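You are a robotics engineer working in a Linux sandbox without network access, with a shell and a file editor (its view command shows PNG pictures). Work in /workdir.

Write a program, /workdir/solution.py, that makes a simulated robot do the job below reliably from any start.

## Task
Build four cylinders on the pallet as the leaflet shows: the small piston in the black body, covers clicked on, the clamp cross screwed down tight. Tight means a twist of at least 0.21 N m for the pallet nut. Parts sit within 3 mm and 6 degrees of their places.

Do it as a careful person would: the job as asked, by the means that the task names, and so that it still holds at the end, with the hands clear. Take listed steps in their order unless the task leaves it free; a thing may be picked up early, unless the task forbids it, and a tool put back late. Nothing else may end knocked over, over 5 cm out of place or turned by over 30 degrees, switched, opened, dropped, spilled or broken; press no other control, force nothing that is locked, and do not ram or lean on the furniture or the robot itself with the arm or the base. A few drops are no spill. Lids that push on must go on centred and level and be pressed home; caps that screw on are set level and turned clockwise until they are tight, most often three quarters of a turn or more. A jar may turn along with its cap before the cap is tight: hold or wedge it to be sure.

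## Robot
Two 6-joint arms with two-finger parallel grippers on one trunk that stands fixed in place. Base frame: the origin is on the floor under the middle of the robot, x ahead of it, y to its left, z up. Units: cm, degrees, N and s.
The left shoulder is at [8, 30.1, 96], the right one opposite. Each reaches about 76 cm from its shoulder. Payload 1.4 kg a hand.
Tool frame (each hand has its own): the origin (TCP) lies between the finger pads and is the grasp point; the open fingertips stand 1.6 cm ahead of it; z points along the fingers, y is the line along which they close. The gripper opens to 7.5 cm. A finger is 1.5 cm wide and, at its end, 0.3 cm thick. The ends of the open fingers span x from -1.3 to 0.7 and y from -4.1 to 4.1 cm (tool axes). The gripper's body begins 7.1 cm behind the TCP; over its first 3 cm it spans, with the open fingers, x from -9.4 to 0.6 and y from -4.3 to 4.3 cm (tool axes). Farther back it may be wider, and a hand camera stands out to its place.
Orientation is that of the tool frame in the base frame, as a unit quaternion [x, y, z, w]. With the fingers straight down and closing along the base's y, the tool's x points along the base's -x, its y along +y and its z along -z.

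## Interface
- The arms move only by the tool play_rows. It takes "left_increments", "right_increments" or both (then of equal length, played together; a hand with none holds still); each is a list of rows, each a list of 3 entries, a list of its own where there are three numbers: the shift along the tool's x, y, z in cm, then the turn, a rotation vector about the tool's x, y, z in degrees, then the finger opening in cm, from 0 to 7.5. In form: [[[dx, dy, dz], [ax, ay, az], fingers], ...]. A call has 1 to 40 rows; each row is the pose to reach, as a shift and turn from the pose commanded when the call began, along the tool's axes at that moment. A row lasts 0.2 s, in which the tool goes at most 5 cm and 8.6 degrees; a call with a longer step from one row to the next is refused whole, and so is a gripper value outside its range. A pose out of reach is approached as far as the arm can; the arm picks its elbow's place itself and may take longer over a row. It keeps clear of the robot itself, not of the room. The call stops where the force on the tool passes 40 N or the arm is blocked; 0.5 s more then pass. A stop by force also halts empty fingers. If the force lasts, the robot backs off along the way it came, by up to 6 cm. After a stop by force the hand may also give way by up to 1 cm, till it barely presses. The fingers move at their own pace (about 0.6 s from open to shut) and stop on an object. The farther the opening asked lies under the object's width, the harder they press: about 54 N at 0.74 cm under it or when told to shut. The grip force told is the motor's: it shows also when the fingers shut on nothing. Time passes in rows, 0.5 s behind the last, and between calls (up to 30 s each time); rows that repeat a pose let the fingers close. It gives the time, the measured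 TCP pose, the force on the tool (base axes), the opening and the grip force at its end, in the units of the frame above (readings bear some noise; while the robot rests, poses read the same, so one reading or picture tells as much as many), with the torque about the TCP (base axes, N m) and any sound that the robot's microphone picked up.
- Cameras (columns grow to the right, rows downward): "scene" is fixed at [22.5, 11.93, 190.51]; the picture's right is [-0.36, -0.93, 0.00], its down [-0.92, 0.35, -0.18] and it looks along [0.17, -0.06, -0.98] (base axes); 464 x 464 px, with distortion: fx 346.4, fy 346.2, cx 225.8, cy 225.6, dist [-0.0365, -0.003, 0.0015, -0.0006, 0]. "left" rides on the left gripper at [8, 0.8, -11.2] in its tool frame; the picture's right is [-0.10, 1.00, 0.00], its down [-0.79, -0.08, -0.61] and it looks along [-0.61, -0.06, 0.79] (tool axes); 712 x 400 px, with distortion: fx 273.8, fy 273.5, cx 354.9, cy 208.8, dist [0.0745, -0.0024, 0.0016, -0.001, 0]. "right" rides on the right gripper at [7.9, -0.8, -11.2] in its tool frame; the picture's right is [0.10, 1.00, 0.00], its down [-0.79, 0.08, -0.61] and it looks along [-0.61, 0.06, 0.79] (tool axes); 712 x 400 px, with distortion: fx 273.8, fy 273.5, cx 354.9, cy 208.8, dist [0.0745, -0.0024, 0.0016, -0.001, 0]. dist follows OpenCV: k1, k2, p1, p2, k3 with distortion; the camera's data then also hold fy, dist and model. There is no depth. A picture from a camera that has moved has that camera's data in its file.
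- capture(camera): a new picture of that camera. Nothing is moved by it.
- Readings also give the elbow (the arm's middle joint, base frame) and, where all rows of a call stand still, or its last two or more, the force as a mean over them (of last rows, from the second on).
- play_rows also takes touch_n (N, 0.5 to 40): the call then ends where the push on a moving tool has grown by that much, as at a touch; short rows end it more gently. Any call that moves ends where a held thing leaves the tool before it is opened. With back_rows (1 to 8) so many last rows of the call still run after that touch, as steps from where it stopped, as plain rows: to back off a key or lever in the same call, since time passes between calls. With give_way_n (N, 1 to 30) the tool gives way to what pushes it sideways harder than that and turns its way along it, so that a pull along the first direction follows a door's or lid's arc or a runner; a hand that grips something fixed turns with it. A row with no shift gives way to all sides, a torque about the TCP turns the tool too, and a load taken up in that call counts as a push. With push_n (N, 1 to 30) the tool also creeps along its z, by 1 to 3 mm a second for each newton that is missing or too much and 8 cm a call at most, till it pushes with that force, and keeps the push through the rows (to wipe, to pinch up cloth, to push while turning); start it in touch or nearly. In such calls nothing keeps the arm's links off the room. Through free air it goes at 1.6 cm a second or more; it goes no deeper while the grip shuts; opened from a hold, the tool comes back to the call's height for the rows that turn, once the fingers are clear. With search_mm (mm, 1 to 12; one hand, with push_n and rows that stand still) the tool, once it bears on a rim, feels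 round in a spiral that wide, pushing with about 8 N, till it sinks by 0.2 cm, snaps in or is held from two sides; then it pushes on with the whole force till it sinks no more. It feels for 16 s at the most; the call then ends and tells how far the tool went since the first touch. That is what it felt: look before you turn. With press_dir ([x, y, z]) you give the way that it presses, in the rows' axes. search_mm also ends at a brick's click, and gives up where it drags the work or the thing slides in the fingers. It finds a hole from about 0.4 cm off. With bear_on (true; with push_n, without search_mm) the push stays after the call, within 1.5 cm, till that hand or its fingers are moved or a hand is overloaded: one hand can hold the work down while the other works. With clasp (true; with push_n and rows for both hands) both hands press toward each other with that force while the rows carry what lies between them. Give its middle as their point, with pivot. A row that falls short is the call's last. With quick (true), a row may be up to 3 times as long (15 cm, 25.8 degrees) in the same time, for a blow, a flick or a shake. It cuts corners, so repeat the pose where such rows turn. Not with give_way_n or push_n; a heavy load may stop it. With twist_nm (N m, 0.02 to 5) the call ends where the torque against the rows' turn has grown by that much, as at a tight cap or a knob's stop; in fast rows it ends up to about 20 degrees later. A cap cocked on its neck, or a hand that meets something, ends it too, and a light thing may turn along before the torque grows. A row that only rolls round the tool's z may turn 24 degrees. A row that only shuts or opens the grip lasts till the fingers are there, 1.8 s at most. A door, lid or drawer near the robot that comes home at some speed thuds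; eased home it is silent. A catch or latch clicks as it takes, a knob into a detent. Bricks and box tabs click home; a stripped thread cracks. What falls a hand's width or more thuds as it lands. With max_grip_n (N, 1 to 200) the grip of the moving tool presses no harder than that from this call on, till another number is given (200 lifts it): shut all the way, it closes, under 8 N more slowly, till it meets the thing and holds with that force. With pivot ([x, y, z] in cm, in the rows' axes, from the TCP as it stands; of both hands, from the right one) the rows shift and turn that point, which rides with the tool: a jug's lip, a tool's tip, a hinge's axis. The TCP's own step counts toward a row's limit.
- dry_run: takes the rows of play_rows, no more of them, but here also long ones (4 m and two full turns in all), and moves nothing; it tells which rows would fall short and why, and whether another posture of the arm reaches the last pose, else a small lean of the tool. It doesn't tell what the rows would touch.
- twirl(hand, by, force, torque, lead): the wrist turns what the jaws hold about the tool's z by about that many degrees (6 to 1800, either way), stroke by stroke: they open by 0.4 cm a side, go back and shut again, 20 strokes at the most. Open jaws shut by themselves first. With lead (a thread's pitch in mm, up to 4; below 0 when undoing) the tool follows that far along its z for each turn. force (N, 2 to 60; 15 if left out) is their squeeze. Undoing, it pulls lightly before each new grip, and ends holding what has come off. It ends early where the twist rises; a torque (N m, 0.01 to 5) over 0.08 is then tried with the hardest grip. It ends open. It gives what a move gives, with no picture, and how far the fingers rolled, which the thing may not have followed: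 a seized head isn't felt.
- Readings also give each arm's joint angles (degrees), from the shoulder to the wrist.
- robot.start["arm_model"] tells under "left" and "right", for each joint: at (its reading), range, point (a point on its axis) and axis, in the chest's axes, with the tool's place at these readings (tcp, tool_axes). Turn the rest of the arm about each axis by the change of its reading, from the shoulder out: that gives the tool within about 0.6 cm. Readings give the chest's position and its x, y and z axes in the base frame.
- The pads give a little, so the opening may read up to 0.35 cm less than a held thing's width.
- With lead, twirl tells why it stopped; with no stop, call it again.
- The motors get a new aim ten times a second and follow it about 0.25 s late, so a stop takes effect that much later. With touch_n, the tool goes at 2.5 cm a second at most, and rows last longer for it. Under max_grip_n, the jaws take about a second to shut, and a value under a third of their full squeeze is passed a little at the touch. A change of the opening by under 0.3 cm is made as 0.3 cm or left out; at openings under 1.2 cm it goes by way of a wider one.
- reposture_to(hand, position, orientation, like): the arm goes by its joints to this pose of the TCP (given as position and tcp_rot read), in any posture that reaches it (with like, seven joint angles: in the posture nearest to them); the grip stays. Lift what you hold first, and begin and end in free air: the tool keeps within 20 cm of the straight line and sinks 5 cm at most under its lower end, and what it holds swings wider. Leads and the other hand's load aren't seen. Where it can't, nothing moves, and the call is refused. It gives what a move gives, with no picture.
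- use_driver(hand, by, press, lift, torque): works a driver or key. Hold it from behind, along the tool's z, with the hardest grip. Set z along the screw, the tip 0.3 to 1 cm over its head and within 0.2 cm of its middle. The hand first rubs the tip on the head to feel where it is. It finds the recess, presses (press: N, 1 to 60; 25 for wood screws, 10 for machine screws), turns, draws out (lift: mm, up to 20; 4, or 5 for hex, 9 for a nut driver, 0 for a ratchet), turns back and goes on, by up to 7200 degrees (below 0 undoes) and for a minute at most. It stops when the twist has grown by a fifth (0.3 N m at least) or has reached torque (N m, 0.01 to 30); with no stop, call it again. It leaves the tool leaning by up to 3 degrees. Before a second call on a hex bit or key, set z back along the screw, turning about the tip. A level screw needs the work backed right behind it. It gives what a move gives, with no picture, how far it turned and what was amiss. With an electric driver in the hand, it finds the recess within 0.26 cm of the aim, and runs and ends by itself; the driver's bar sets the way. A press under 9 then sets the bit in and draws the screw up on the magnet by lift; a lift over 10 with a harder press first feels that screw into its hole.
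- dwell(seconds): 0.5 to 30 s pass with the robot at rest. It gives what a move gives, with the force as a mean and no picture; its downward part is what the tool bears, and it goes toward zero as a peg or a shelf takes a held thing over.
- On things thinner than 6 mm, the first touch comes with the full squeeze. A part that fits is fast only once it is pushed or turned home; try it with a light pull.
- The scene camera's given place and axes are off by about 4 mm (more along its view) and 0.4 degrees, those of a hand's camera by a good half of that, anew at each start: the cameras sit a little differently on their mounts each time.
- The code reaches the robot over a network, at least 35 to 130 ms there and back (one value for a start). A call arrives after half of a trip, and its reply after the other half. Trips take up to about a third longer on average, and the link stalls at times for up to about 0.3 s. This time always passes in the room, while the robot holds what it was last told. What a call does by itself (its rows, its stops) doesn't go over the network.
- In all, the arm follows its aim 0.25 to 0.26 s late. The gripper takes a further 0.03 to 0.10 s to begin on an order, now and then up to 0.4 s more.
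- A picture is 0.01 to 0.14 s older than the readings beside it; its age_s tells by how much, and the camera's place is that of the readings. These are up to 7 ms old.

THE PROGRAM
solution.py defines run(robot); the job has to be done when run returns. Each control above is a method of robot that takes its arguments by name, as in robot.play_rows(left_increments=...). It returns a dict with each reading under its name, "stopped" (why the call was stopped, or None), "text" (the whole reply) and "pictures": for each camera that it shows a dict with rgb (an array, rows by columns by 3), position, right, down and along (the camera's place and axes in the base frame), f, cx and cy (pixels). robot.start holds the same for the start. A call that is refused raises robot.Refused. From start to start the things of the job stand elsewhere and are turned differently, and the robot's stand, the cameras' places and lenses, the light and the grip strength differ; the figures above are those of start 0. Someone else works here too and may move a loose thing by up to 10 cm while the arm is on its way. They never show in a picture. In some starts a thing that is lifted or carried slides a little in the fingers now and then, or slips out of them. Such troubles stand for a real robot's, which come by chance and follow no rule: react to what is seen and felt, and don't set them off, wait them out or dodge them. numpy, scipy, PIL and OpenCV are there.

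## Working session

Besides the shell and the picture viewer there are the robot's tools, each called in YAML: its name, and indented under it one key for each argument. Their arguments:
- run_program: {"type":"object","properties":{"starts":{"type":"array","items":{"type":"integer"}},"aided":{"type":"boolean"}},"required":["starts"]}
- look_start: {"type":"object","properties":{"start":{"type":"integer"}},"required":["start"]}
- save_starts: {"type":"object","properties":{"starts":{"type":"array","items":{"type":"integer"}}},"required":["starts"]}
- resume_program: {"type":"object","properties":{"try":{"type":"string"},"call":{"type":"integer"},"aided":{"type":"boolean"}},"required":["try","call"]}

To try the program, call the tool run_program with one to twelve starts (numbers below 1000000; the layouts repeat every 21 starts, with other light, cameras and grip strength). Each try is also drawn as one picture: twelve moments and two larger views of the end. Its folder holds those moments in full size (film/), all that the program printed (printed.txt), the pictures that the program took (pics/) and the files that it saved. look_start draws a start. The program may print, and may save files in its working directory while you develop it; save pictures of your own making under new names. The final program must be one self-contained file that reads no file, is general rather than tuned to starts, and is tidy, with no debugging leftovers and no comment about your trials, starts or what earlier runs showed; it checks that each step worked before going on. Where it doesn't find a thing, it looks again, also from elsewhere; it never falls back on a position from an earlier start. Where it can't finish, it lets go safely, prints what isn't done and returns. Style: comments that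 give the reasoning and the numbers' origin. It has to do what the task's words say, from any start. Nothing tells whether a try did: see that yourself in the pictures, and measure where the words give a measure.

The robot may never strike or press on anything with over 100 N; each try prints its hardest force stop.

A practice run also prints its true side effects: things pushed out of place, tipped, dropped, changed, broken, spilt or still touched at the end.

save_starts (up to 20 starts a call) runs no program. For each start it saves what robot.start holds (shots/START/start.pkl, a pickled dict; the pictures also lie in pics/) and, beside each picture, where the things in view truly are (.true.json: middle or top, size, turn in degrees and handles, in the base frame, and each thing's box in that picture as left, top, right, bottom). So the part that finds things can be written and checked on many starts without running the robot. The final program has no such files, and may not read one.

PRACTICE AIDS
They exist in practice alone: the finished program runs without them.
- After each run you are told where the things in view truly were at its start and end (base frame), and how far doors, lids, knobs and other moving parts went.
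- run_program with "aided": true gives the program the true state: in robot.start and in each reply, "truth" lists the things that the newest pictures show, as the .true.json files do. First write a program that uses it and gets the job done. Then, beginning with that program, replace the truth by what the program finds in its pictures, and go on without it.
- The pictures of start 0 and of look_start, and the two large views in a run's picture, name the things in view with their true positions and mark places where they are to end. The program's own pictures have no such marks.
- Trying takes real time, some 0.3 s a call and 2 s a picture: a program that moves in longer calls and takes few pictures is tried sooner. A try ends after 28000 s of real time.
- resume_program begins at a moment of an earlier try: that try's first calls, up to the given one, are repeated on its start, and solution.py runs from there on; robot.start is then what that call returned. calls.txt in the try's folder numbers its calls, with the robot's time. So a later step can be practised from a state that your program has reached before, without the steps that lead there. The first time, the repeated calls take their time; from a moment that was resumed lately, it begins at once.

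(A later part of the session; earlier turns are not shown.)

```bash
cd /workdir; ls; wc -l src/*; cat build.sh; cat src/s00_head.py src/s10_geom.py
```

```text
__pycache__
build.sh
dev.py
dev_tail.py
ex_base.py
old
pics
runs
shots
solution.py
src
start0
tmp
    8 src/s00_head.py
   66 src/s10_geom.py
  122 src/s20_shape.py
  138 src/s30_parts.py
  198 src/s40_fit.py
   58 src/s45_hand.py
   87 src/s50_kin.py
   87 src/s55_find.py
  220 src/s60_world.py
   65 src/s65_room.py
  167 src/s70_arm.py
  128 src/s75_plan.py
   75 src/s80_job.py
 1419 total
#!/bin/bash
# build.sh [extra file]: the development build; "final": without the harness
cd /workdir
if [ "$1" = final ]; then cat src/s*.py | grep -v '^ *note(' > solution.py; else cat src/s*.py $1 dev_tail.py > solution.py; fi
python -m py_compile solution.py && wc -l solution.py
import copy
import itertools

import cv2
import numpy as np
from scipy.linalg import block_diag
from scipy.spatial import ConvexHull
from scipy.spatial.transform import Rotation

# ---------------------------------------------------------------- poses
# A pose is a 4 x 4 matrix, in cm.  Angles are in degrees unless a name says otherwise.

UP = np.array([0.0, 0.0, 1.0])
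inv = np.linalg.inv
norm = np.linalg.norm


def turn(vector):
    return cv2.Rodrigues(np.radians(np.array(vector, float)))[0]


def turn_of(matrix):
    return np.degrees(Rotation.from_matrix(matrix[:3, :3]).as_rotvec())


def pose(place=(0, 0, 0), axes=np.eye(3)):
    out = np.eye(4)
    out[:3, :3], out[:3, 3] = axes, place
    return out


def step_pose(step):
    """The pose for six numbers: a shift and a rotation vector."""
    return pose(step[:3], turn(step[3:]))


def step_of(at):
    return np.r_[at[:3, 3], turn_of(at)]


def upright(x, y, z, yaw=0.0):
    return pose((x, y, z), turn([0, 0, yaw]))


def moved(at, by):
    return pose(at[:3, 3] + by, at[:3, :3])


def carry(at, points):
    return np.asarray(points, float) @ at[:3, :3].T + at[:3, 3]


def yaw_of(at):
    return np.degrees(np.arctan2(at[1, 0], at[0, 0]))


def wrap(angle, period=360.0):
    return (angle + period / 2) % period - period / 2


def unit(v):
    return v / np.maximum(norm(v, axis=-1, keepdims=True), 1e-12)


def lean_of(at):
    return np.degrees(np.arccos(np.clip(at[2, 2], -1, 1)))


def ring(radius, z, count, first=0.0, last=None):
    """Points on a level circle, or on its arc between two angles."""
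    a = np.radians(np.linspace(first, first + 360, count, endpoint=False) if last is None else np.linspace(first, last, count))
    return np.c_[radius * np.cos(a), radius * np.sin(a), np.full(count, z)]
```

```bash
cd /workdir; cat src/s20_shape.py src/s30_parts.py
```

```text
# ---------------------------------------------------------------- solids

(VOID, WOOD, PLATE, WHITE, RED, BLACK, SILVER, BLUE, ORANGE, YELLOW, BRASS, STEEL, HOLE, COIL, FINGER) = range(15)
# Colours (R, G, B) as the hand cameras show them where the bench top is WOOD.
COLOUR = np.array([(90, 90, 95), (158, 128, 88), (62, 66, 74), (168, 165, 158), (135, 28, 38), (36, 35, 37),
                   (130, 128, 128), (45, 85, 150), (195, 70, 42), (175, 135, 30), (135, 90, 30), (120, 112, 108),
                   (45, 42, 40), (115, 108, 102), (42, 41, 40)], np.float32)


class Shape:
    """A solid made of turned profiles and convex blocks, in its own frame."""

    def __init__(self):
        self.lathes, self.blocks, self.lines = [], [], []

    def lathe(self, stuff, profile, at=(0.0, 0.0)):
        self.lathes.append((stuff, np.array(profile, float), np.array([at[0], at[1], 0.0])))
        return self

    def block(self, stuff, corners):
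        self.blocks.append((stuff, np.unique(ConvexHull(corners).equations.round(6), axis=0)))
        return self

    def slab(self, stuff, outline, low, high):
        for z in (low, high):
            ring = np.c_[outline, np.full(len(outline), z)]
            self.lines += [(a, b) for a, b in zip(ring, np.roll(ring, 1, 0)) if norm(a - b) > 1]
        return self.block(stuff, [(x, y, z) for x, y in outline for z in (low, high)])

    def edges(self, eye, gap):
        """Points along all rims and outlines as seen from eye, gap radians apart: place, direction, edge number."""
        found, lines = [], [(a, b, 1000 + i) for i, (a, b) in enumerate(self.lines)]
        for i, (_, profile, at) in enumerate(self.lathes):
            d = eye - at
            step = gap * norm(d - UP * profile[:, 1].mean())
            for j, (r, z) in enumerate(profile):
                if r > 0 and (j == 0 or (r, z) != tuple(profile[0])):
                    n = int(np.clip(2 * np.pi * r / step, 8, 90))
                    a = (np.arange(n) + 0.5) * 2 * np.pi / n
                    c, s = np.cos(a), np.sin(a)
                    found.append((np.c_[r * c, r * s, 0 * a + z] + at, np.c_[-s, c, 0 * a], np.full(n, 40 * i + j)))
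            for j, ((r, z0), (r1, z1)) in enumerate(zip(profile[:-1], profile[1:])):
                if 0 < r == r1 < norm(d[:2]) and z1 - z0 > 0.25:
                    for side in (-1, 1):
                        a = np.arctan2(d[1], d[0]) + side * np.arccos(r / norm(d[:2]))
                        foot = at + (r + 0.002) * np.array([np.cos(a), np.sin(a), 0])
                        lines.append((foot + UP * z0, foot + UP * z1, 40 * i + 20 + j))
        for a, b, number in lines:
            n = int(np.clip(norm(b - a) / (gap * norm(eye - (a + b) / 2)), 1, 70))
            share = (np.arange(n)[:, None] + 1) / (n + 1)
            found.append((a + share * (b - a), np.tile(unit(b - a), (n, 1)), np.full(n, number)))
        return [np.concatenate(column) for column in zip(*found)]

    def hit(self, eye, rays):
        """First hit of each ray: its distance (in ray lengths), the stuff and the surface's normal."""
        best = np.full(len(rays), np.inf)
        stuffs, normals = np.zeros(len(rays), int), np.zeros((len(rays), 3))

        def keep(index, t, stuff, normal):
            nearer = t < best[index]
            index = index[nearer]
            best[index], stuffs[index], normals[index] = t[nearer], stuff, normal[nearer]

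        square = (rays ** 2).sum(1)
        with np.errstate(all="ignore"):
            for stuff, profile, at in self.lathes:
                o = eye - at
                low, high = profile[:, 1].min(), profile[:, 1].max()
                c = o - UP * (low + high) / 2
                index = np.flatnonzero(c @ c - (rays @ c) ** 2 / square
                                       < profile[:, 0].max() ** 2 + (high - low) ** 2 / 4 + 1e-3)
                if not len(index):
                    continue
                d = rays[index]
                (r0, z0), (r1, z1) = profile[:-1].T, profile[1:].T
                flat = z0 == z1
                slope = np.where(flat, 0, (r1 - r0) / (z1 - z0))
                a, b, dz = r0 + slope * (o[2] - z0), slope * d[:, 2:], d[:, 2:]
                dd, od = (d[:, :2] ** 2).sum(1)[:, None], (d[:, :2] @ o[:2])[:, None]
                qa, qb = dd - b * b, od - a * b
                root = np.sqrt(qb * qb - qa * (o[:2] @ o[:2] - a * a))
                t = np.full(root.shape, np.inf)
                for sign in (-1, 1):
                    s = (-qb + sign * root) / qa
                    z = o[2] + s * dz
                    t = np.where((s > 0) & (s < t) & ((z - z0) * (z - z1) <= 0), s, t)
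                s = (z0 - o[2]) / dz
                rr = o[:2] @ o[:2] + 2 * s * od + s * s * dd
                t = np.where(flat, np.where((s > 0) & ((rr - r0 * r0) * (rr - r1 * r1) <= 0), s, np.inf), t)
                j = t.argmin(1)
                t = t[np.arange(len(t)), j]
                out = unit(o[:2] + d[:, :2] * np.where(np.isfinite(t), t, 0)[:, None])
                keep(index, t, stuff, unit(np.c_[out * (z1 - z0)[j, None], (r0 - r1)[j]]))
            for stuff, planes in self.blocks:
                along = rays @ planes[:, :3].T
                t = -(planes[:, :3] @ eye + planes[:, 3]) / along
                entry = np.where(along < 0, t, -np.inf)
                j = entry.argmax(1)
                enter = entry.max(1)
                index = np.flatnonzero((enter > 0) & (enter <= np.where(along >= 0, t, np.inf).min(1)))
                keep(index, enter[index], stuff, planes[j[index], :3])
        return best, stuffs, normals


def cast(things, rays):
    """First hit of camera rays on things, each a (shape, pose in the camera's frame): depth, stuff, normal, which."""
    depth, stuff = np.full(len(rays), 1e4), np.zeros(len(rays), int)
    normal, which = np.zeros((len(rays), 3)), np.full(len(rays), -1)
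    for i, (shape, at) in enumerate(things):
        axes = at[:3, :3]
        t, s, n = shape.hit(-at[:3, 3] @ axes, rays @ axes)
        nearer = t < depth
        depth[nearer], stuff[nearer], normal[nearer], which[nearer] = t[nearer], s[nearer], n[nearer] @ axes.T, i
    return depth, stuff, normal, which


def rounded(half_x, half_y, radius):
    return np.array([(sx * (half_x - radius) + radius * np.cos(a), sy * (half_y - radius) + radius * np.sin(a))
                     for k, (sx, sy) in enumerate(((1, 1), (-1, 1), (-1, -1), (1, -1)))
                     for a in np.radians(90 * k + np.array([0, 45, 90]))])


# ---------------------------------------------------------------- the parts
# Sizes are measured from hand-camera pictures.  Each part's frame has its origin in the middle of its underside.

TABLE_Z = 74.0
BASE_TOP = 1.0
DECK = 0.8
BODY_TOP = 3.18
BORE_FLOOR = 0.4
HEAD_TOP = 0.72
PLUG = 0.52
COVER_TOP = 1.39
HUB_TOP = 2.2
POST_TOP = 8.1
PINS = ((6.6, 0.0), (-6.6, 0.0))
# The pallet's x points to its large hole.  The leaflet wants each body in the ring of its own colour.
NESTS = (((3.4, 3.4), BLACK), ((3.4, -3.4), RED), ((-3.4, -3.4), SILVER), ((-3.4, 3.4), RED))
# The lowest edge of a standing part shows this far above the surface that it stands on.
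FOOT = 0.03


class Kind:
    """One sort of part.

    columns: upright cylinders (x, y, radius, top) that contain it.
    grip: its width between the fingers, the height of the lowest finger corner over its underside, the squeeze.
    period: the turn that leaves it looking the same; 0 for a round part.
    """

    def __init__(self, name, count, shape, columns, grip=(0, 0, 0), period=0):
        self.name, self.count, self.shape, self.period = name, count, shape, period
        self.columns = np.array(columns, float)
        self.width, self.finger_height, self.squeeze = grip
        self.radius = (norm(self.columns[:, :2], axis=1) + self.columns[:, 2]).max()
        self.height = self.columns[:, 3].max()
        self.probes, self.around = [], None

    def shows(self, around, *probes):
        """What tells it in a picture: points of bare wood round it, and groups of points with their colour."""
        self.around, self.probes = np.array(around, float), [(colour, np.array(at, float)) for colour, at in probes]
        return self


def plate_columns(half_x, half_y, top):
    """A rectangle, filled with columns that stand out of it by 0.3 cm at most."""
    return [(x, y, 1.3, top) for x in np.linspace(1 - half_x, half_x - 1, int(half_x) + 2)
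            for y in np.linspace(1 - half_y, half_y - 1, int(half_y) + 2)]


def frame_points(half_x, half_y, z):
    return [(x * half_x, y * half_y, z) for x in (-1, -0.5, 0, 0.5, 1) for y in (-1, -0.4, 0.4, 1) if 1 in (abs(x), abs(y))]


def near_side(radius):
    """Bench points round the foot of a round part, on the side of the camera (its +x)."""
    return ring(radius, 0, 9, -100, 100)


def make_base():
    shape = Shape().slab(PLATE, rounded(10.0, 7.2, 0.2), FOOT, BASE_TOP)
    for at, r in zip(PINS, (0.595, 0.395)):
        shape.lathe(STEEL, [(r, BASE_TOP), (r, 2.22), (r - 0.16, 2.51), (0, 2.51)], at)
    for x in (-9.2, 9.2):
        for y in (-6.4, 6.4):
            shape.lathe(STEEL, [(0.38, 1.21), (0, 1.21)], (x, y))
    columns = plate_columns(10.0, 7.2, 1.2) + [(x, y, 0.6, 2.5) for x, y in PINS]
    return Kind("base plate", 1, shape, columns, period=360).shows(
        frame_points(12.2, 9.2, 0), ("dark grey", frame_points(8.2, 5.6, 1) + frame_points(4, 3, 1)))


def make_pallet():
    shape = Shape().slab(WHITE, rounded(7.91, 6.2, 0.5), FOOT, DECK)
    for at, stuff in NESTS:
        shape.lathe(stuff, [(2.45, DECK), (2.45, 1.56), (2.18, 1.56), (2.06, 1.44), (2.06, DECK)], at)
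    for at, r in zip(PINS, (0.645, 0.445)):
        shape.lathe(HOLE, [(r, DECK + 0.005), (0, DECK + 0.005)], at)
    shape.lathe(SILVER, [(0.8, DECK), (0.8, 4.95), (0.4, 4.95), (0.4, 7.8), (0.295, POST_TOP), (0, POST_TOP)])
    columns = (plate_columns(7.9, 6.2, DECK) + [(x, y, 2.45, 1.56) for (x, y), _ in NESTS]
               + [(0, 0, 0.8, 4.95), (0, 0, 0.4, POST_TOP)])
    return Kind("pallet", 1, shape, columns, (1.6, 2.2, 200), 360).shows(
        frame_points(9.2, 7.5, 0), ("white", [(x, y, DECK) for (x, y), _ in NESTS] + [(0, 4.5, DECK), (0, -4.5, DECK)]),
        ("not wood", frame_points(7.0, 5.3, DECK)))


def make_body(name, count, stuff, colour):
    bore = 0.995 if stuff == BLACK else 1.295
    shape = Shape().lathe(stuff, [(0, FOOT), (1.98, FOOT), (1.98, BODY_TOP), (1.61, BODY_TOP), (1.61, 2.72),
                                  (bore + 0.19, 2.72), (bore, 2.53), (bore, BORE_FLOOR), (0, BORE_FLOOR)])
    # A polished wall mirrors the wood, so the silver body is told by its top alone.
    wall = ring(1.6, 0.5, 0 if stuff == SILVER else 6, -80, 80)
    return Kind(name, count, shape, [(0, 0, 2.0, 3.2)], (4.0, 1.1, 200)).shows(
        near_side(2.7), (colour, np.r_[ring(1.7, BODY_TOP, 10), ring(0.8, BODY_TOP, 3), wall]),
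        ("not " + colour, np.r_[ring(2.7, BODY_TOP, 2, 90), ring(2.7, 2.0, 2, 90)]))


def make_piston(name, count, head, radius, rod, *probes):
    shape = Shape().lathe(head, [(0, FOOT), (radius, FOOT), (radius, HEAD_TOP), (0, HEAD_TOP)])
    shape.lathe(rod, [(0.495, HEAD_TOP), (0.495, 4.46), (0.365, 4.6), (0, 4.6)])
    columns = [(0, 0, radius, HEAD_TOP), (0, 0, 0.5, 4.6)]
    return Kind(name, count, shape, columns, (1.0, 2.9, 200)).shows(near_side(radius + 0.6), *probes)


def make_cross():
    shape = Shape().lathe(ORANGE, [(0.46, FOOT), (1.29, FOOT), (1.29, HUB_TOP), (0.46, HUB_TOP), (0.46, FOOT)])
    columns, spots, gaps = [(0, 0, 1.3, HUB_TOP)], [], []
    for (x, y), _ in NESTS:
        shape.lathe(ORANGE, [(0.735, FOOT), (1.29, FOOT), (1.29, 0.6), (0.735, 0.6), (0.735, FOOT)], (x, y))
        out, across = unit(np.array([x, y])), unit(np.array([-y, x]))
        arm = [out * a + across * b for a, b in ((1, -0.585), (3.9, -0.585), (3.9, 0.585), (1, 0.585))]
        shape.slab(ORANGE, np.array(arm), FOOT, 0.6)
        columns += [(x, y, 1.3, 0.6)] + [(*(out * a), 0.7, 0.6) for a in (1.6, 2.4, 3.2)]
        spots += [(*(out * a + across * b), 0.4) for a, b in ((2.0, 0), (3.4, 0), (4.8, 1.0), (4.8, -1.0), (5.8, 0))]
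        gaps += [(*(out * 6.9), 0), (*(out + across) * 2.9, 0)]
    return Kind("clamp cross", 1, shape, columns, (2.6, 0.8, 200), 90).shows(gaps, ("orange", spots))


BASE, PALLET, CROSS = make_base(), make_pallet(), make_cross()
BODIES = {RED: make_body("red body", 2, RED, "red"), BLACK: make_body("black body", 1, BLACK, "black"),
          SILVER: make_body("silver body", 1, SILVER, "grey")}
LARGE_PISTON = make_piston("large piston", 3, BLACK, 1.245, STEEL, ("black", ring(0.9, 0.6, 9, -130, 130)),
                           ("not black", ring(1.6, 2.6, 2, 90)))
SMALL_PISTON = make_piston("small piston", 1, BRASS, 0.94, BRASS,
                           ("brass", np.r_[ring(0.6, 0.5, 4, -100, 100), np.outer((1.5, 2.2, 2.9, 3.6, 4.2), UP)]),
                           ("not brass", np.r_[ring(1.1, 2.8, 2, 90), ring(1.1, 3.6, 2, 90)]))
SPRING = Kind("spring", 4, Shape().lathe(COIL, [(0, FOOT), (0.8, FOOT), (0.8, 1.48), (0, 1.48)]),
              [(0, 0, 0.8, 1.6)], (1.6, 0.15, 200)).shows(
    np.r_[near_side(1.35), ring(1.35, 1.2, 2, 90), [(-1.4, 0, 1.6)]],
    ("not wood", np.r_[ring(0.6, 0.35, 4, -90, 90), ring(0.6, 0.8, 4, 45), ring(0.6, 1.3, 6)]))
COVER = Kind("cover", 4, Shape().lathe(BLUE, [(0.535, FOOT), (1.53, FOOT), (1.53, PLUG), (1.975, PLUG), (1.975, COVER_TOP),
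                                              (0.535, COVER_TOP), (0.535, FOOT)]),
             [(0, 0, 2.0, 1.4)], (4.0, 0.25, 200)).shows(near_side(2.6), ("blue", np.r_[ring(1.65, 1.3, 10), ring(1.0, 1.4, 4)]))
NUT = Kind("nut", 1, Shape().lathe(YELLOW, [(0.43, FOOT), (0.98, FOOT), (0.98, 0.35), (0.745, 0.35), (0.745, 1.45), (1.57, 1.45),
                                            (1.57, 2.6), (0.43, 2.6), (0.43, FOOT)]),
           [(0, 0, 1.6, 2.6)], (3.2, 1.0, 200)).shows(near_side(2.1), ("yellow", np.r_[ring(1.25, 2.5, 10), ring(1.3, 1.7, 3, -60, 60)]))
# Large and plain things come first, so that their pieces aren't taken for small ones.
KINDS = [BASE, PALLET, CROSS, COVER, *BODIES.values(), NUT, LARGE_PISTON, SMALL_PISTON, SPRING]
TABLE = Shape().block(WOOD, [(x, y, z) for x in (-200, 200) for y in (-200, 200) for z in (-3, 0)])
```

```bash
cd /workdir; cat src/s40_fit.py src/s45_hand.py src/s50_kin.py
```

```text
# ---------------------------------------------------------------- fitting solids to a picture


class Picture:
    """One camera picture, with its lens, and its colours scaled so that the bench top is WOOD."""

    def __init__(self, data, gain=None):
        self.focal, self.middle = np.array([data["f"], data["fy"]]), np.array([data["cx"], data["cy"]])
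        self.lens = np.array(data["dist"], float)
        axes = np.array([data["right"], data["down"], data["along"]], float).T
        self.read = pose(data["position"], Rotation.from_matrix(axes).as_matrix())
        self.raw = data["rgb"]
        self.height, self.width = self.raw.shape[:2]
        # The wood is by far the largest thing of its hue: red over green over blue, by moderate steps.
        r, g, b = (cv2.blur(self.raw, (3, 3))[::3, ::3].reshape(-1, 3) + 1.0).T
        wood = (r > 1.05 * g) & (r < 1.6 * g) & (g > 1.15 * b) & (g < 2.1 * b) & (r > 50)
        if wood.mean() > (0.02 if gain is None else 0.12):
            gain = COLOUR[WOOD] / [np.median(r[wood]), np.median(g[wood]), np.median(b[wood])]
        self.gain = np.ones(3, np.float32) if gain is None else np.float32(gain)
        # A lens blurs light, not grey levels.  Only in light (about their square) does a blurred edge stay in place.
        self.light = cv2.GaussianBlur((self.raw * self.gain) ** 2, (0, 0), 0.6)
        self.rgb = np.sqrt(self.light)

    def project(self, points):
        x, y = np.moveaxis(points[..., :2] / np.maximum(points[..., 2:], 1e-3), -1, 0)
        k1, k2, p1, p2, _ = self.lens
        rr = x * x + y * y
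        # Far outside the picture the lens polynomial folds back, so it is held at its value for r^2 = 4.
        held = np.minimum(rr, 4.0)
        k = 1 + k1 * held + k2 * held * held
        near = rr < 4.0
        bent = np.stack([x * k + near * (2 * p1 * x * y + p2 * (rr + 2 * x * x)),
                         y * k + near * (p1 * (rr + 2 * y * y) + 2 * p2 * x * y)], -1)
        return bent * self.focal + self.middle

    def rays(self, pixels):
        pixels = np.asarray(pixels, float).reshape(-1, 2)
        rays = np.c_[(pixels - self.middle) / self.focal, np.ones(len(pixels))]
        for _ in range(5):
            rays[:, :2] += 0.85 * (pixels - self.project(rays)) / self.focal
        return rays

    def inside(self, pixels, margin=2):
        return ((pixels >= margin) & (pixels <= [self.width - 1 - margin, self.height - 1 - margin])).all(-1)

    def sample(self, image, pixels):
        flat = pixels.reshape(len(pixels), -1, 2).astype(np.float32)
        found = cv2.remap(image, flat[..., 0], flat[..., 1], cv2.INTER_CUBIC, borderMode=cv2.BORDER_REPLICATE)
        return found.reshape(pixels.shape[:-1] + image.shape[2:])

    def pull(self, points, normals):
        """How many pixels points move along their normals in the picture, per cm along the camera's axes."""
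        here = self.project(points)
        return np.stack([((self.project(points + 1e-3 * e) - here) * normals).sum(1) for e in np.eye(3)], 1) * 1e3


def pixel_slopes(points, pull, frame):
    """The same for shifts and turns (degrees) of the points along and about the axes of frame."""
    return np.c_[pull @ frame[:3, :3], np.radians(np.cross(points - frame[:3, 3], pull) @ frame[:3, :3])]


def peaks(strength, steps):
    """Local maxima along each row, placed between the samples by a parabola: (places, heights), 0 high elsewhere."""
    before, at, after = strength[:, :-2], strength[:, 1:-1], strength[:, 2:]
    peak = (at >= before) & (at > after) & (before > 0) & (after > 0)
    return steps[1:-1] + (steps[1] - steps[0]) / 2 * (after - before) / np.maximum(2 * at - before - after, 1e-6) * peak, at * peak


class Edges:
    """The edges that the first `count` of things should show in a picture; poses are in the camera's frame."""

    def __init__(self, picture, things, count, gap=3.0, outline_only=False):
        self.picture = picture
        columns = []
        for i, (shape, at) in enumerate(things[:count]):
            points, along, number = shape.edges(-at[:3, 3] @ at[:3, :3], gap / picture.focal[0])
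            columns.append((points, carry(at, points), along @ at[:3, :3].T, number, np.full(len(points), i)))
        own, points, along, number, owner = [np.concatenate(column) for column in zip(*columns)]
        pixels = picture.project(points)
        way = picture.project(points + 0.01 * along) - pixels
        normal = unit(np.c_[-way[:, 1], way[:, 0]])
        index = np.flatnonzero(picture.inside(pixels, 3) & (points[:, 2] > 2))
        depth = cast(things, points[index] / points[index, 2:])[0]
        index = index[depth > points[index, 2] - 0.03]
        # What lies just to either side tells whether there is an edge at all, and between which colours.  A crease
        # within one colour is weak, and of use only where no change of colour lies within two pixels.
        sides = picture.rays(np.concatenate([pixels[index] + k * normal[index] for k in (-0.25, 0.25, -2, 2)]))
        depth, stuff, facing, which = [np.array(np.split(column, 4)) for column in cast(things, sides)]
        change = stuff[0] != stuff[1]
        crease = ((facing[2] * facing[3]).sum(1) < 0.5) | (abs(depth[0] - depth[1]) > 0.8)
        crease &= ((facing[0] * facing[1]).sum(1) < 0.85) | (abs(depth[0] - depth[1]) > 0.8)
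        keep = change | (crease & (stuff[2:] == stuff[0]).all(0) & (not outline_only))
        keep &= ~((stuff == FINGER) & (depth < points[index, 2] + 1.0)).any(0)
        stuff = stuff[:2]
        index, self.stuff, self.change = index[keep], stuff[:, keep], change[keep]
        self.own, self.points, self.number, self.owner = own[index], points[index], number[index], owner[index]
        self.pixels, self.normal = pixels[index], normal[index]
        step = COLOUR[self.stuff[1]] - COLOUR[self.stuff[0]]
        self.way = unit(step)
        # Bare metal mirrors its surroundings, and like colours differ by shading only: such edges have no known sign.
        metal = np.isin(self.stuff, (STEEL, COIL, SILVER)).any(0)
        self.signed = (norm(step, axis=1) > np.where(metal, 110, 35)) & (self.stuff != VOID).all(0)
        self.weight = np.where(self.signed, 1.0, np.where(self.change, 0.6, 0.3))

    def strength(self, slope):
        """How well colour slopes (edge, place, colour) agree with each edge."""
        size = norm(slope, axis=-1)
        along = (slope * self.way[:, None]).sum(-1)
        return np.where(self.signed[:, None], size * np.clip(along / (size + 1e-6) / 0.7, 0, 1), size)

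    def best_shift(self, reach):
        """The shift in the picture, up to reach pixels, that lays most of the edges on edges of the right kind."""
        step = 1 if reach <= 8 else 2
        rgb = cv2.GaussianBlur(self.picture.rgb, (0, 0), 0.6 * step)
        slopes = [cv2.Sobel(rgb, -1, dx, 1 - dx, scale=1 / 8) for dx in (1, 0)]
        span = np.arange(-(reach // step), reach // step + 1) * step
        shifts = np.stack(np.meshgrid(span, span), -1).reshape(-1, 2)
        shifts = shifts[norm(shifts, axis=1) <= reach]
        some = self.pick(np.flatnonzero(self.change)[::max(1, self.change.sum() // 250)])
        u, v = np.moveaxis(np.rint(some.pixels).astype(int)[:, None] + shifts, -1, 0)
        u, v = u.clip(0, self.picture.width - 1), v.clip(0, self.picture.height - 1)
        across = slopes[0][v, u] * some.normal[:, :1, None] + slopes[1][v, u] * some.normal[:, 1:, None]
        along = slopes[1][v, u] * some.normal[:, :1, None] - slopes[0][v, u] * some.normal[:, 1:, None]
        s = np.maximum(some.strength(across) - 0.7 * norm(along, axis=-1), 0)
        score = some.weight @ (s / (s + 8.0)) * (1 - 0.15 * (norm(shifts, axis=1) / reach) ** 2)
        return shifts[score.argmax()].astype(float)

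    def pick(self, index):
        out = copy.copy(self)
        for name, value in vars(self).items():
            if name != "picture":
                setattr(out, name, value[:, index] if name == "stuff" else value[index])
        return out

    def candidates(self, reach, shift):
        """Along each edge's normal: places (pixels from the edge) where the colour changes fastest, and how fast,
        in grey levels per pixel."""
        steps = np.arange(-reach - 1, reach + 1.01, 0.5)
        along = self.normal[:, ::-1] * [1, -1]
        line = (self.pixels + shift)[:, None] + steps[:, None] * self.normal[:, None]
        light = sum(self.picture.sample(self.picture.light, line + k * along[:, None]) for k in (-1.2, 0, 1.2)).clip(1) / 3
        slope = (light[:, 2:] - light[:, :-2]) / (2 * np.sqrt(light.mean(1, keepdims=True)))
        place, strength = peaks(self.strength(slope) * self.picture.inside(line[:, 1:-1], 1), steps[1:-1])
        return place + (self.normal @ shift)[:, None], strength


class Fit:
    """Moves things (in the camera's frame) till their edges lie on the picture's.

    The unknowns are steps of six numbers: one of the whole room against the camera, then one of each thing in its
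    own frame; `doubt` is their covariance.  The last `carried` things ride with the camera, and so does `hand`;
    `room` and `hand` only hide things or give them a background.
    """

    def __init__(self, picture, things, doubt, room=(), hand=(), carried=0, reaches=(4, 2), search=0):
        count = len(things)
        prior = inv(doubt)
        self.state, self.doubt = np.zeros(len(prior)), doubt
        self.poses, motion = [at for _, at in things], np.eye(4)
        self.shares, self.counts, self.edges = np.zeros(count), np.zeros(count), None
        for stage, reach in enumerate(reaches):
            scene = [(shape, at) for (shape, _), at in zip(things, self.poses)]
            scene += [(shape, motion @ at) for shape, at in room] + list(hand)
            edges = Edges(picture, scene, count, gap=4.0 if reach > 4 else 3.0, outline_only=reach > 4)
            if edges.change.sum() < 6:
                return
            shift = edges.best_shift(search) if search and stage == 0 else np.zeros(2)
            place, strength = edges.candidates(reach, shift)
            # Grain makes slopes of 2 or 3 grey levels; of two edges near each other the stronger is liked better.
            firm, liking = strength ** 2 / (strength ** 2 + 5.0 ** 2), strength / (strength + 15.0)
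            rows, offset = np.arange(len(place)), edges.normal @ shift
            points, here = edges.points, np.zeros(len(place))
            for width in np.geomspace(0.7 * reach, max(0.5, 0.2 * reach), 5):
                j = (liking * np.exp(-0.5 * ((place - offset[:, None]) / (1.5 * width)) ** 2)).argmax(1)
                aim = place[rows, j]
                weight = edges.weight * firm[rows, j] / (1 + ((aim - offset) / width) ** 2) ** 2
                pull = picture.pull(points, edges.normal)
                slopes = np.zeros((len(points), len(prior)))
                slopes[:, :6] = pixel_slopes(points, pull, motion) * (edges.owner < count - carried)[:, None]
                for i, at in enumerate(self.poses):
                    own = edges.owner == i
                    slopes[own, 6 + 6 * i:12 + 6 * i] = pixel_slopes(points[own], pull[own], at)
                information = slopes.T @ (slopes * weight[:, None]) + prior
                self.state += np.linalg.solve(information, slopes.T @ (weight * (aim - here)) - prior @ self.state)
                motion = step_pose(self.state[:6])
                self.poses = [(motion if i < count - carried else np.eye(4)) @ at @ step_pose(self.state[6 + 6 * i:12 + 6 * i])
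                              for i, (_, at) in enumerate(things)]
                stack = np.array(self.poses)[edges.owner]
                points = np.einsum("kij,kj->ki", stack[:, :3, :3], edges.own) + stack[:, :3, 3]
                offset = here = ((picture.project(points) - edges.pixels) * edges.normal).sum(1)
        self.edges, self.doubt = edges, inv(information)
        # An edge counts as found where a clear change of colour lies within a pixel of it.
        self.found = (abs(aim - here) < 1.0) & (strength[rows, j] > 4.0)
        worth = edges.weight * np.where(edges.change, 1.0, 0.5)
        self.counts = np.bincount(edges.owner, worth, count)
        self.shares = np.bincount(edges.owner, worth * self.found, count) / np.maximum(self.counts, 1e-6)


# ---------------------------------------------------------------- the hand
# Tool frame.  One finger at opening 0, level by level: z, its far edge's x, its inner and its outer face's y.

FINGER_LEVELS = ((1.4, -0.45, 0.0, 0.25), (-1.5, -2.7, 0.0, 0.7), (-5.2, -6.1, 0.2, 2.3), (-7.2, -9.0, 0.2, 2.7))
FINGER_NEAR = 0.72
# Its outline as the hand's camera sees it: down the outer edge, along the tip and up the inner face's far edge.
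FINGER_OUTLINE = np.array([(0.75, 2.13, -4.88), (0.75, 1.29, -2.88), (0.75, 0.68, -1.42), (0.75, 0.22, 1.14), (0.77, 0.0, 1.34),
                           (-0.3, -0.06, 1.25), (-1.82, -0.04, -0.38), (-3.33, 0.07, -2.08), (-4.78, 0.16, -3.68)])


def make_finger(side):
    """A finger's solid, 0.06 cm too large so that it masks safely."""
    shape = Shape()
    for pair in zip(FINGER_LEVELS[:-1], FINGER_LEVELS[1:]):
        shape.block(FINGER, [(x, side * y, z) for z, far, inner, outer in pair
                             for x in (FINGER_NEAR + 0.1, far) for y in (inner - 0.06, outer + 0.1)])
    return shape.block(FINGER, [(x, side * y, z) for x in (1.0, -9.0) for y in (-4.6, 2.9) for z in (-5.9, -7.6)])


FINGERS = {side: make_finger(side) for side in (1, -1)}
PALM = Shape().block(FINGER, [(x, y, z) for x in (-9.4, 1.2) for y in (-4.6, 4.6) for z in (-13.0, -6.6)])


def hand_solids(tool, opening):
    return [(PALM, tool)] + [(FINGERS[side], tool @ pose((0, side * opening / 2, 0))) for side in (1, -1)]


def fit_mount(pictures, mount, opening):
    """Where the camera truly sits in the tool frame, from the open fingers' outline in its pictures.

    The given place is off by about 0.25 cm and 0.25 degrees.  The fingers stay put in the pictures while all else
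    moves, so the brightest value of each pixel shows them dark on a light ground.
    """
    picture = pictures[0]
    light = np.max([p.light.mean(2) for p in pictures], 0)
    share = (np.arange(8)[:, None] + 0.5) / 8
    pieces = [(a + share * (b - a), np.tile(unit(b - a), (8, 1))) for a, b in zip(FINGER_OUTLINE[:-1], FINGER_OUTLINE[1:])
              if norm(b - a) > 0.5]
    own, along = [np.concatenate(column) for column in zip(*pieces)]
    side = np.repeat([1.0, -1.0], len(own))[:, None]
    own, along = [np.r_[v, v * [1, -1, 1]] for v in (own + [0, opening / 2, 0], along)]
    prior, state = np.diag(1 / np.repeat([0.25, 0.25], 3) ** 2), np.zeros(6)
    for reach in (16, 12, 8, 5, 3, 2, 2):
        tool = inv(mount) @ step_pose(state)
        points = carry(tool, own)
        pixels = picture.project(points)
        way = picture.project(carry(tool, own + 0.01 * along)) - pixels
        outward = unit(np.c_[-way[:, 1], way[:, 0]]) * side
        steps = np.arange(-reach - 1, reach + 1.01, 0.5)
        line = picture.sample(light, pixels[:, None] + steps[:, None] * outward[:, None])
        place, strength = peaks((line[:, 2:] - line[:, :-2]).clip(0), steps[1:-1])
        j = (np.arange(len(place)), strength.argmax(1))
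        weight = 4.0 * (strength[j] > 500) / (1 + (place[j] / (0.4 * reach)) ** 2)
        slopes = pixel_slopes(points, picture.pull(points, outward), tool)
        state += np.linalg.solve(slopes.T @ (slopes * weight[:, None]) + prior, slopes.T @ (weight * place[j]) - prior @ state)
    return inv(step_pose(state)) @ mount, float(np.mean((abs(place[j]) < 1) & (weight > 0)))


# ---------------------------------------------------------------- the arms' geometry
# Lengths are those of robot.start["arm_model"].  side is +1 for the left arm and -1 for the right one.

UPPER_ARM, FOREARM, FOREARM_BEND, WRIST_LINK = 26.4, 25.225, 13.76, 7.4
SHOULDER_OUT = 2.0
WRIST_TO_TCP = np.array([4.4, 0.0, 16.63])


def root_of(side):
    return np.array([6.0, 30.0 * side, 96.0])


def orient(yaw, tilt):
    """Tool axes with the fingers closing on a level line, tipped up from straight down by tilt, toward yaw."""
    return turn([0, 0, yaw]) @ turn([0, -tilt, 0]) @ np.diag([-1.0, 1.0, -1.0])


def joint_frames(side, q):
    """The frame behind each joint; the joints turn about their z, y, y, y, x and z."""
    links = (pose(root_of(side), turn([0, 0, -side * q[0]])), pose((SHOULDER_OUT, 0, 0), turn([0, q[1], 0])),
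             pose((0, 0, UPPER_ARM), turn([0, q[2] - FOREARM_BEND, 0])), pose((0, 0, FOREARM), turn([0, q[3] + FOREARM_BEND, 0])),
             pose((0, 0, WRIST_LINK), turn([-side * (q[4] - 90), 0, 0])), pose((0, 0, 0), turn([0, 0, -side * q[5]])))
    return list(itertools.accumulate(links, np.matmul))


def tool_for(side, q):
    return joint_frames(side, q)[-1] @ pose(WRIST_TO_TCP)


def joints_for(side, at):
    """Joint angles for tool poses, and how far from the shoulder they put the wrist (cm)."""
    x, z = at[..., :3, 0], at[..., :3, 2]
    w = at[..., :3, 3] - at[..., :3, :3] @ WRIST_TO_TCP - root_of(side)
    ahead = unit(w * [1, 1, 0])
    across = np.cross(UP, ahead)
    pitch = np.arctan2((z * ahead).sum(-1), -z[..., 2])
    r = norm(w[..., :2], axis=-1) - SHOULDER_OUT - WRIST_LINK * np.sin(pitch)
    h = w[..., 2] + WRIST_LINK * np.cos(pitch)
    stretch = np.hypot(r, h)
    bend = np.arccos(np.clip((stretch ** 2 - UPPER_ARM ** 2 - FOREARM ** 2) / (2 * UPPER_ARM * FOREARM), -1, 1))
    shoulder = np.arctan2(r, h) - np.arctan2(FOREARM * np.sin(bend), UPPER_ARM + FOREARM * np.cos(bend))
    unrolled = -(ahead * np.cos(pitch)[..., None] + UP * np.sin(pitch)[..., None])
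    roll = np.arctan2((x * np.cross(z, unrolled)).sum(-1), (x * unrolled).sum(-1))
    q = np.degrees([-side * np.arctan2(w[..., 1], w[..., 0]), shoulder, bend, np.pi - pitch - shoulder - bend,
                    side * np.arcsin(np.clip((z * across).sum(-1), -1, 1)), -side * roll])
    return np.moveaxis(q, 0, -1) + [0, 0, FOREARM_BEND, -FOREARM_BEND, 90, 0], stretch


class Errors:
    """Why a hand isn't where it is read: offsets of the joints, the arm's root and the tool, and sag under weight.

    The last six numbers take up what is left over in one posture; they fade as the arm leaves it.
    """

    SPREAD = np.r_[[1.5, 1.5, 1.5, 3.5, 3.5, 3.5], [0.6] * 3, [0.6] * 3, [0.25] * 3, [0.4] * 3, [0.6] * 3, [0.07] * 3, [0.12] * 3]
    LOCAL = slice(21, 27)

    def __init__(self, side):
        self.side, self.values, self.posture = side, np.zeros(len(self.SPREAD)), np.zeros(6)

    def fading(self, q):
        return np.exp(-norm(q - self.posture) / 25.0)

    def parts(self, q, values):
        """The joints' offsets, and the poses in front of and behind the arm."""
        frames = joint_frames(self.side, q)
        # The shoulder, the elbow and the wrist sag by the level distance to the hand; 40 cm gives the stated number.
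        levers = [(frames[5][:3, 3] + 8 * frames[5][:3, 2] - f[:3, 3]) @ frames[0][:3, 0] / 40 for f in frames[1:4]]
        root = pose(root_of(self.side))
        return (values[:6] + np.r_[0, values[18:21] * levers, 0, 0], root @ step_pose(values[6:12]) @ inv(root),
                step_pose(values[12:18] + values[self.LOCAL] * self.fading(q)))

    def true(self, read, values=None):
        q = joints_for(self.side, read)[0]
        offsets, front, back = self.parts(q, self.values if values is None else values)
        return front @ tool_for(self.side, q + offsets) @ inv(tool_for(self.side, q)) @ read @ back

    def read(self, true):
        """The reading at which the tool is truly at this pose, or None beyond the arm's length."""
        q = joints_for(self.side, true)[0]
        for _ in range(3):
            offsets, front, back = self.parts(q, self.values)
            q, stretch = joints_for(self.side, inv(front) @ true @ inv(back))
            q = q - offsets
        return tool_for(self.side, q) if stretch < UPPER_ARM + FOREARM else None
```

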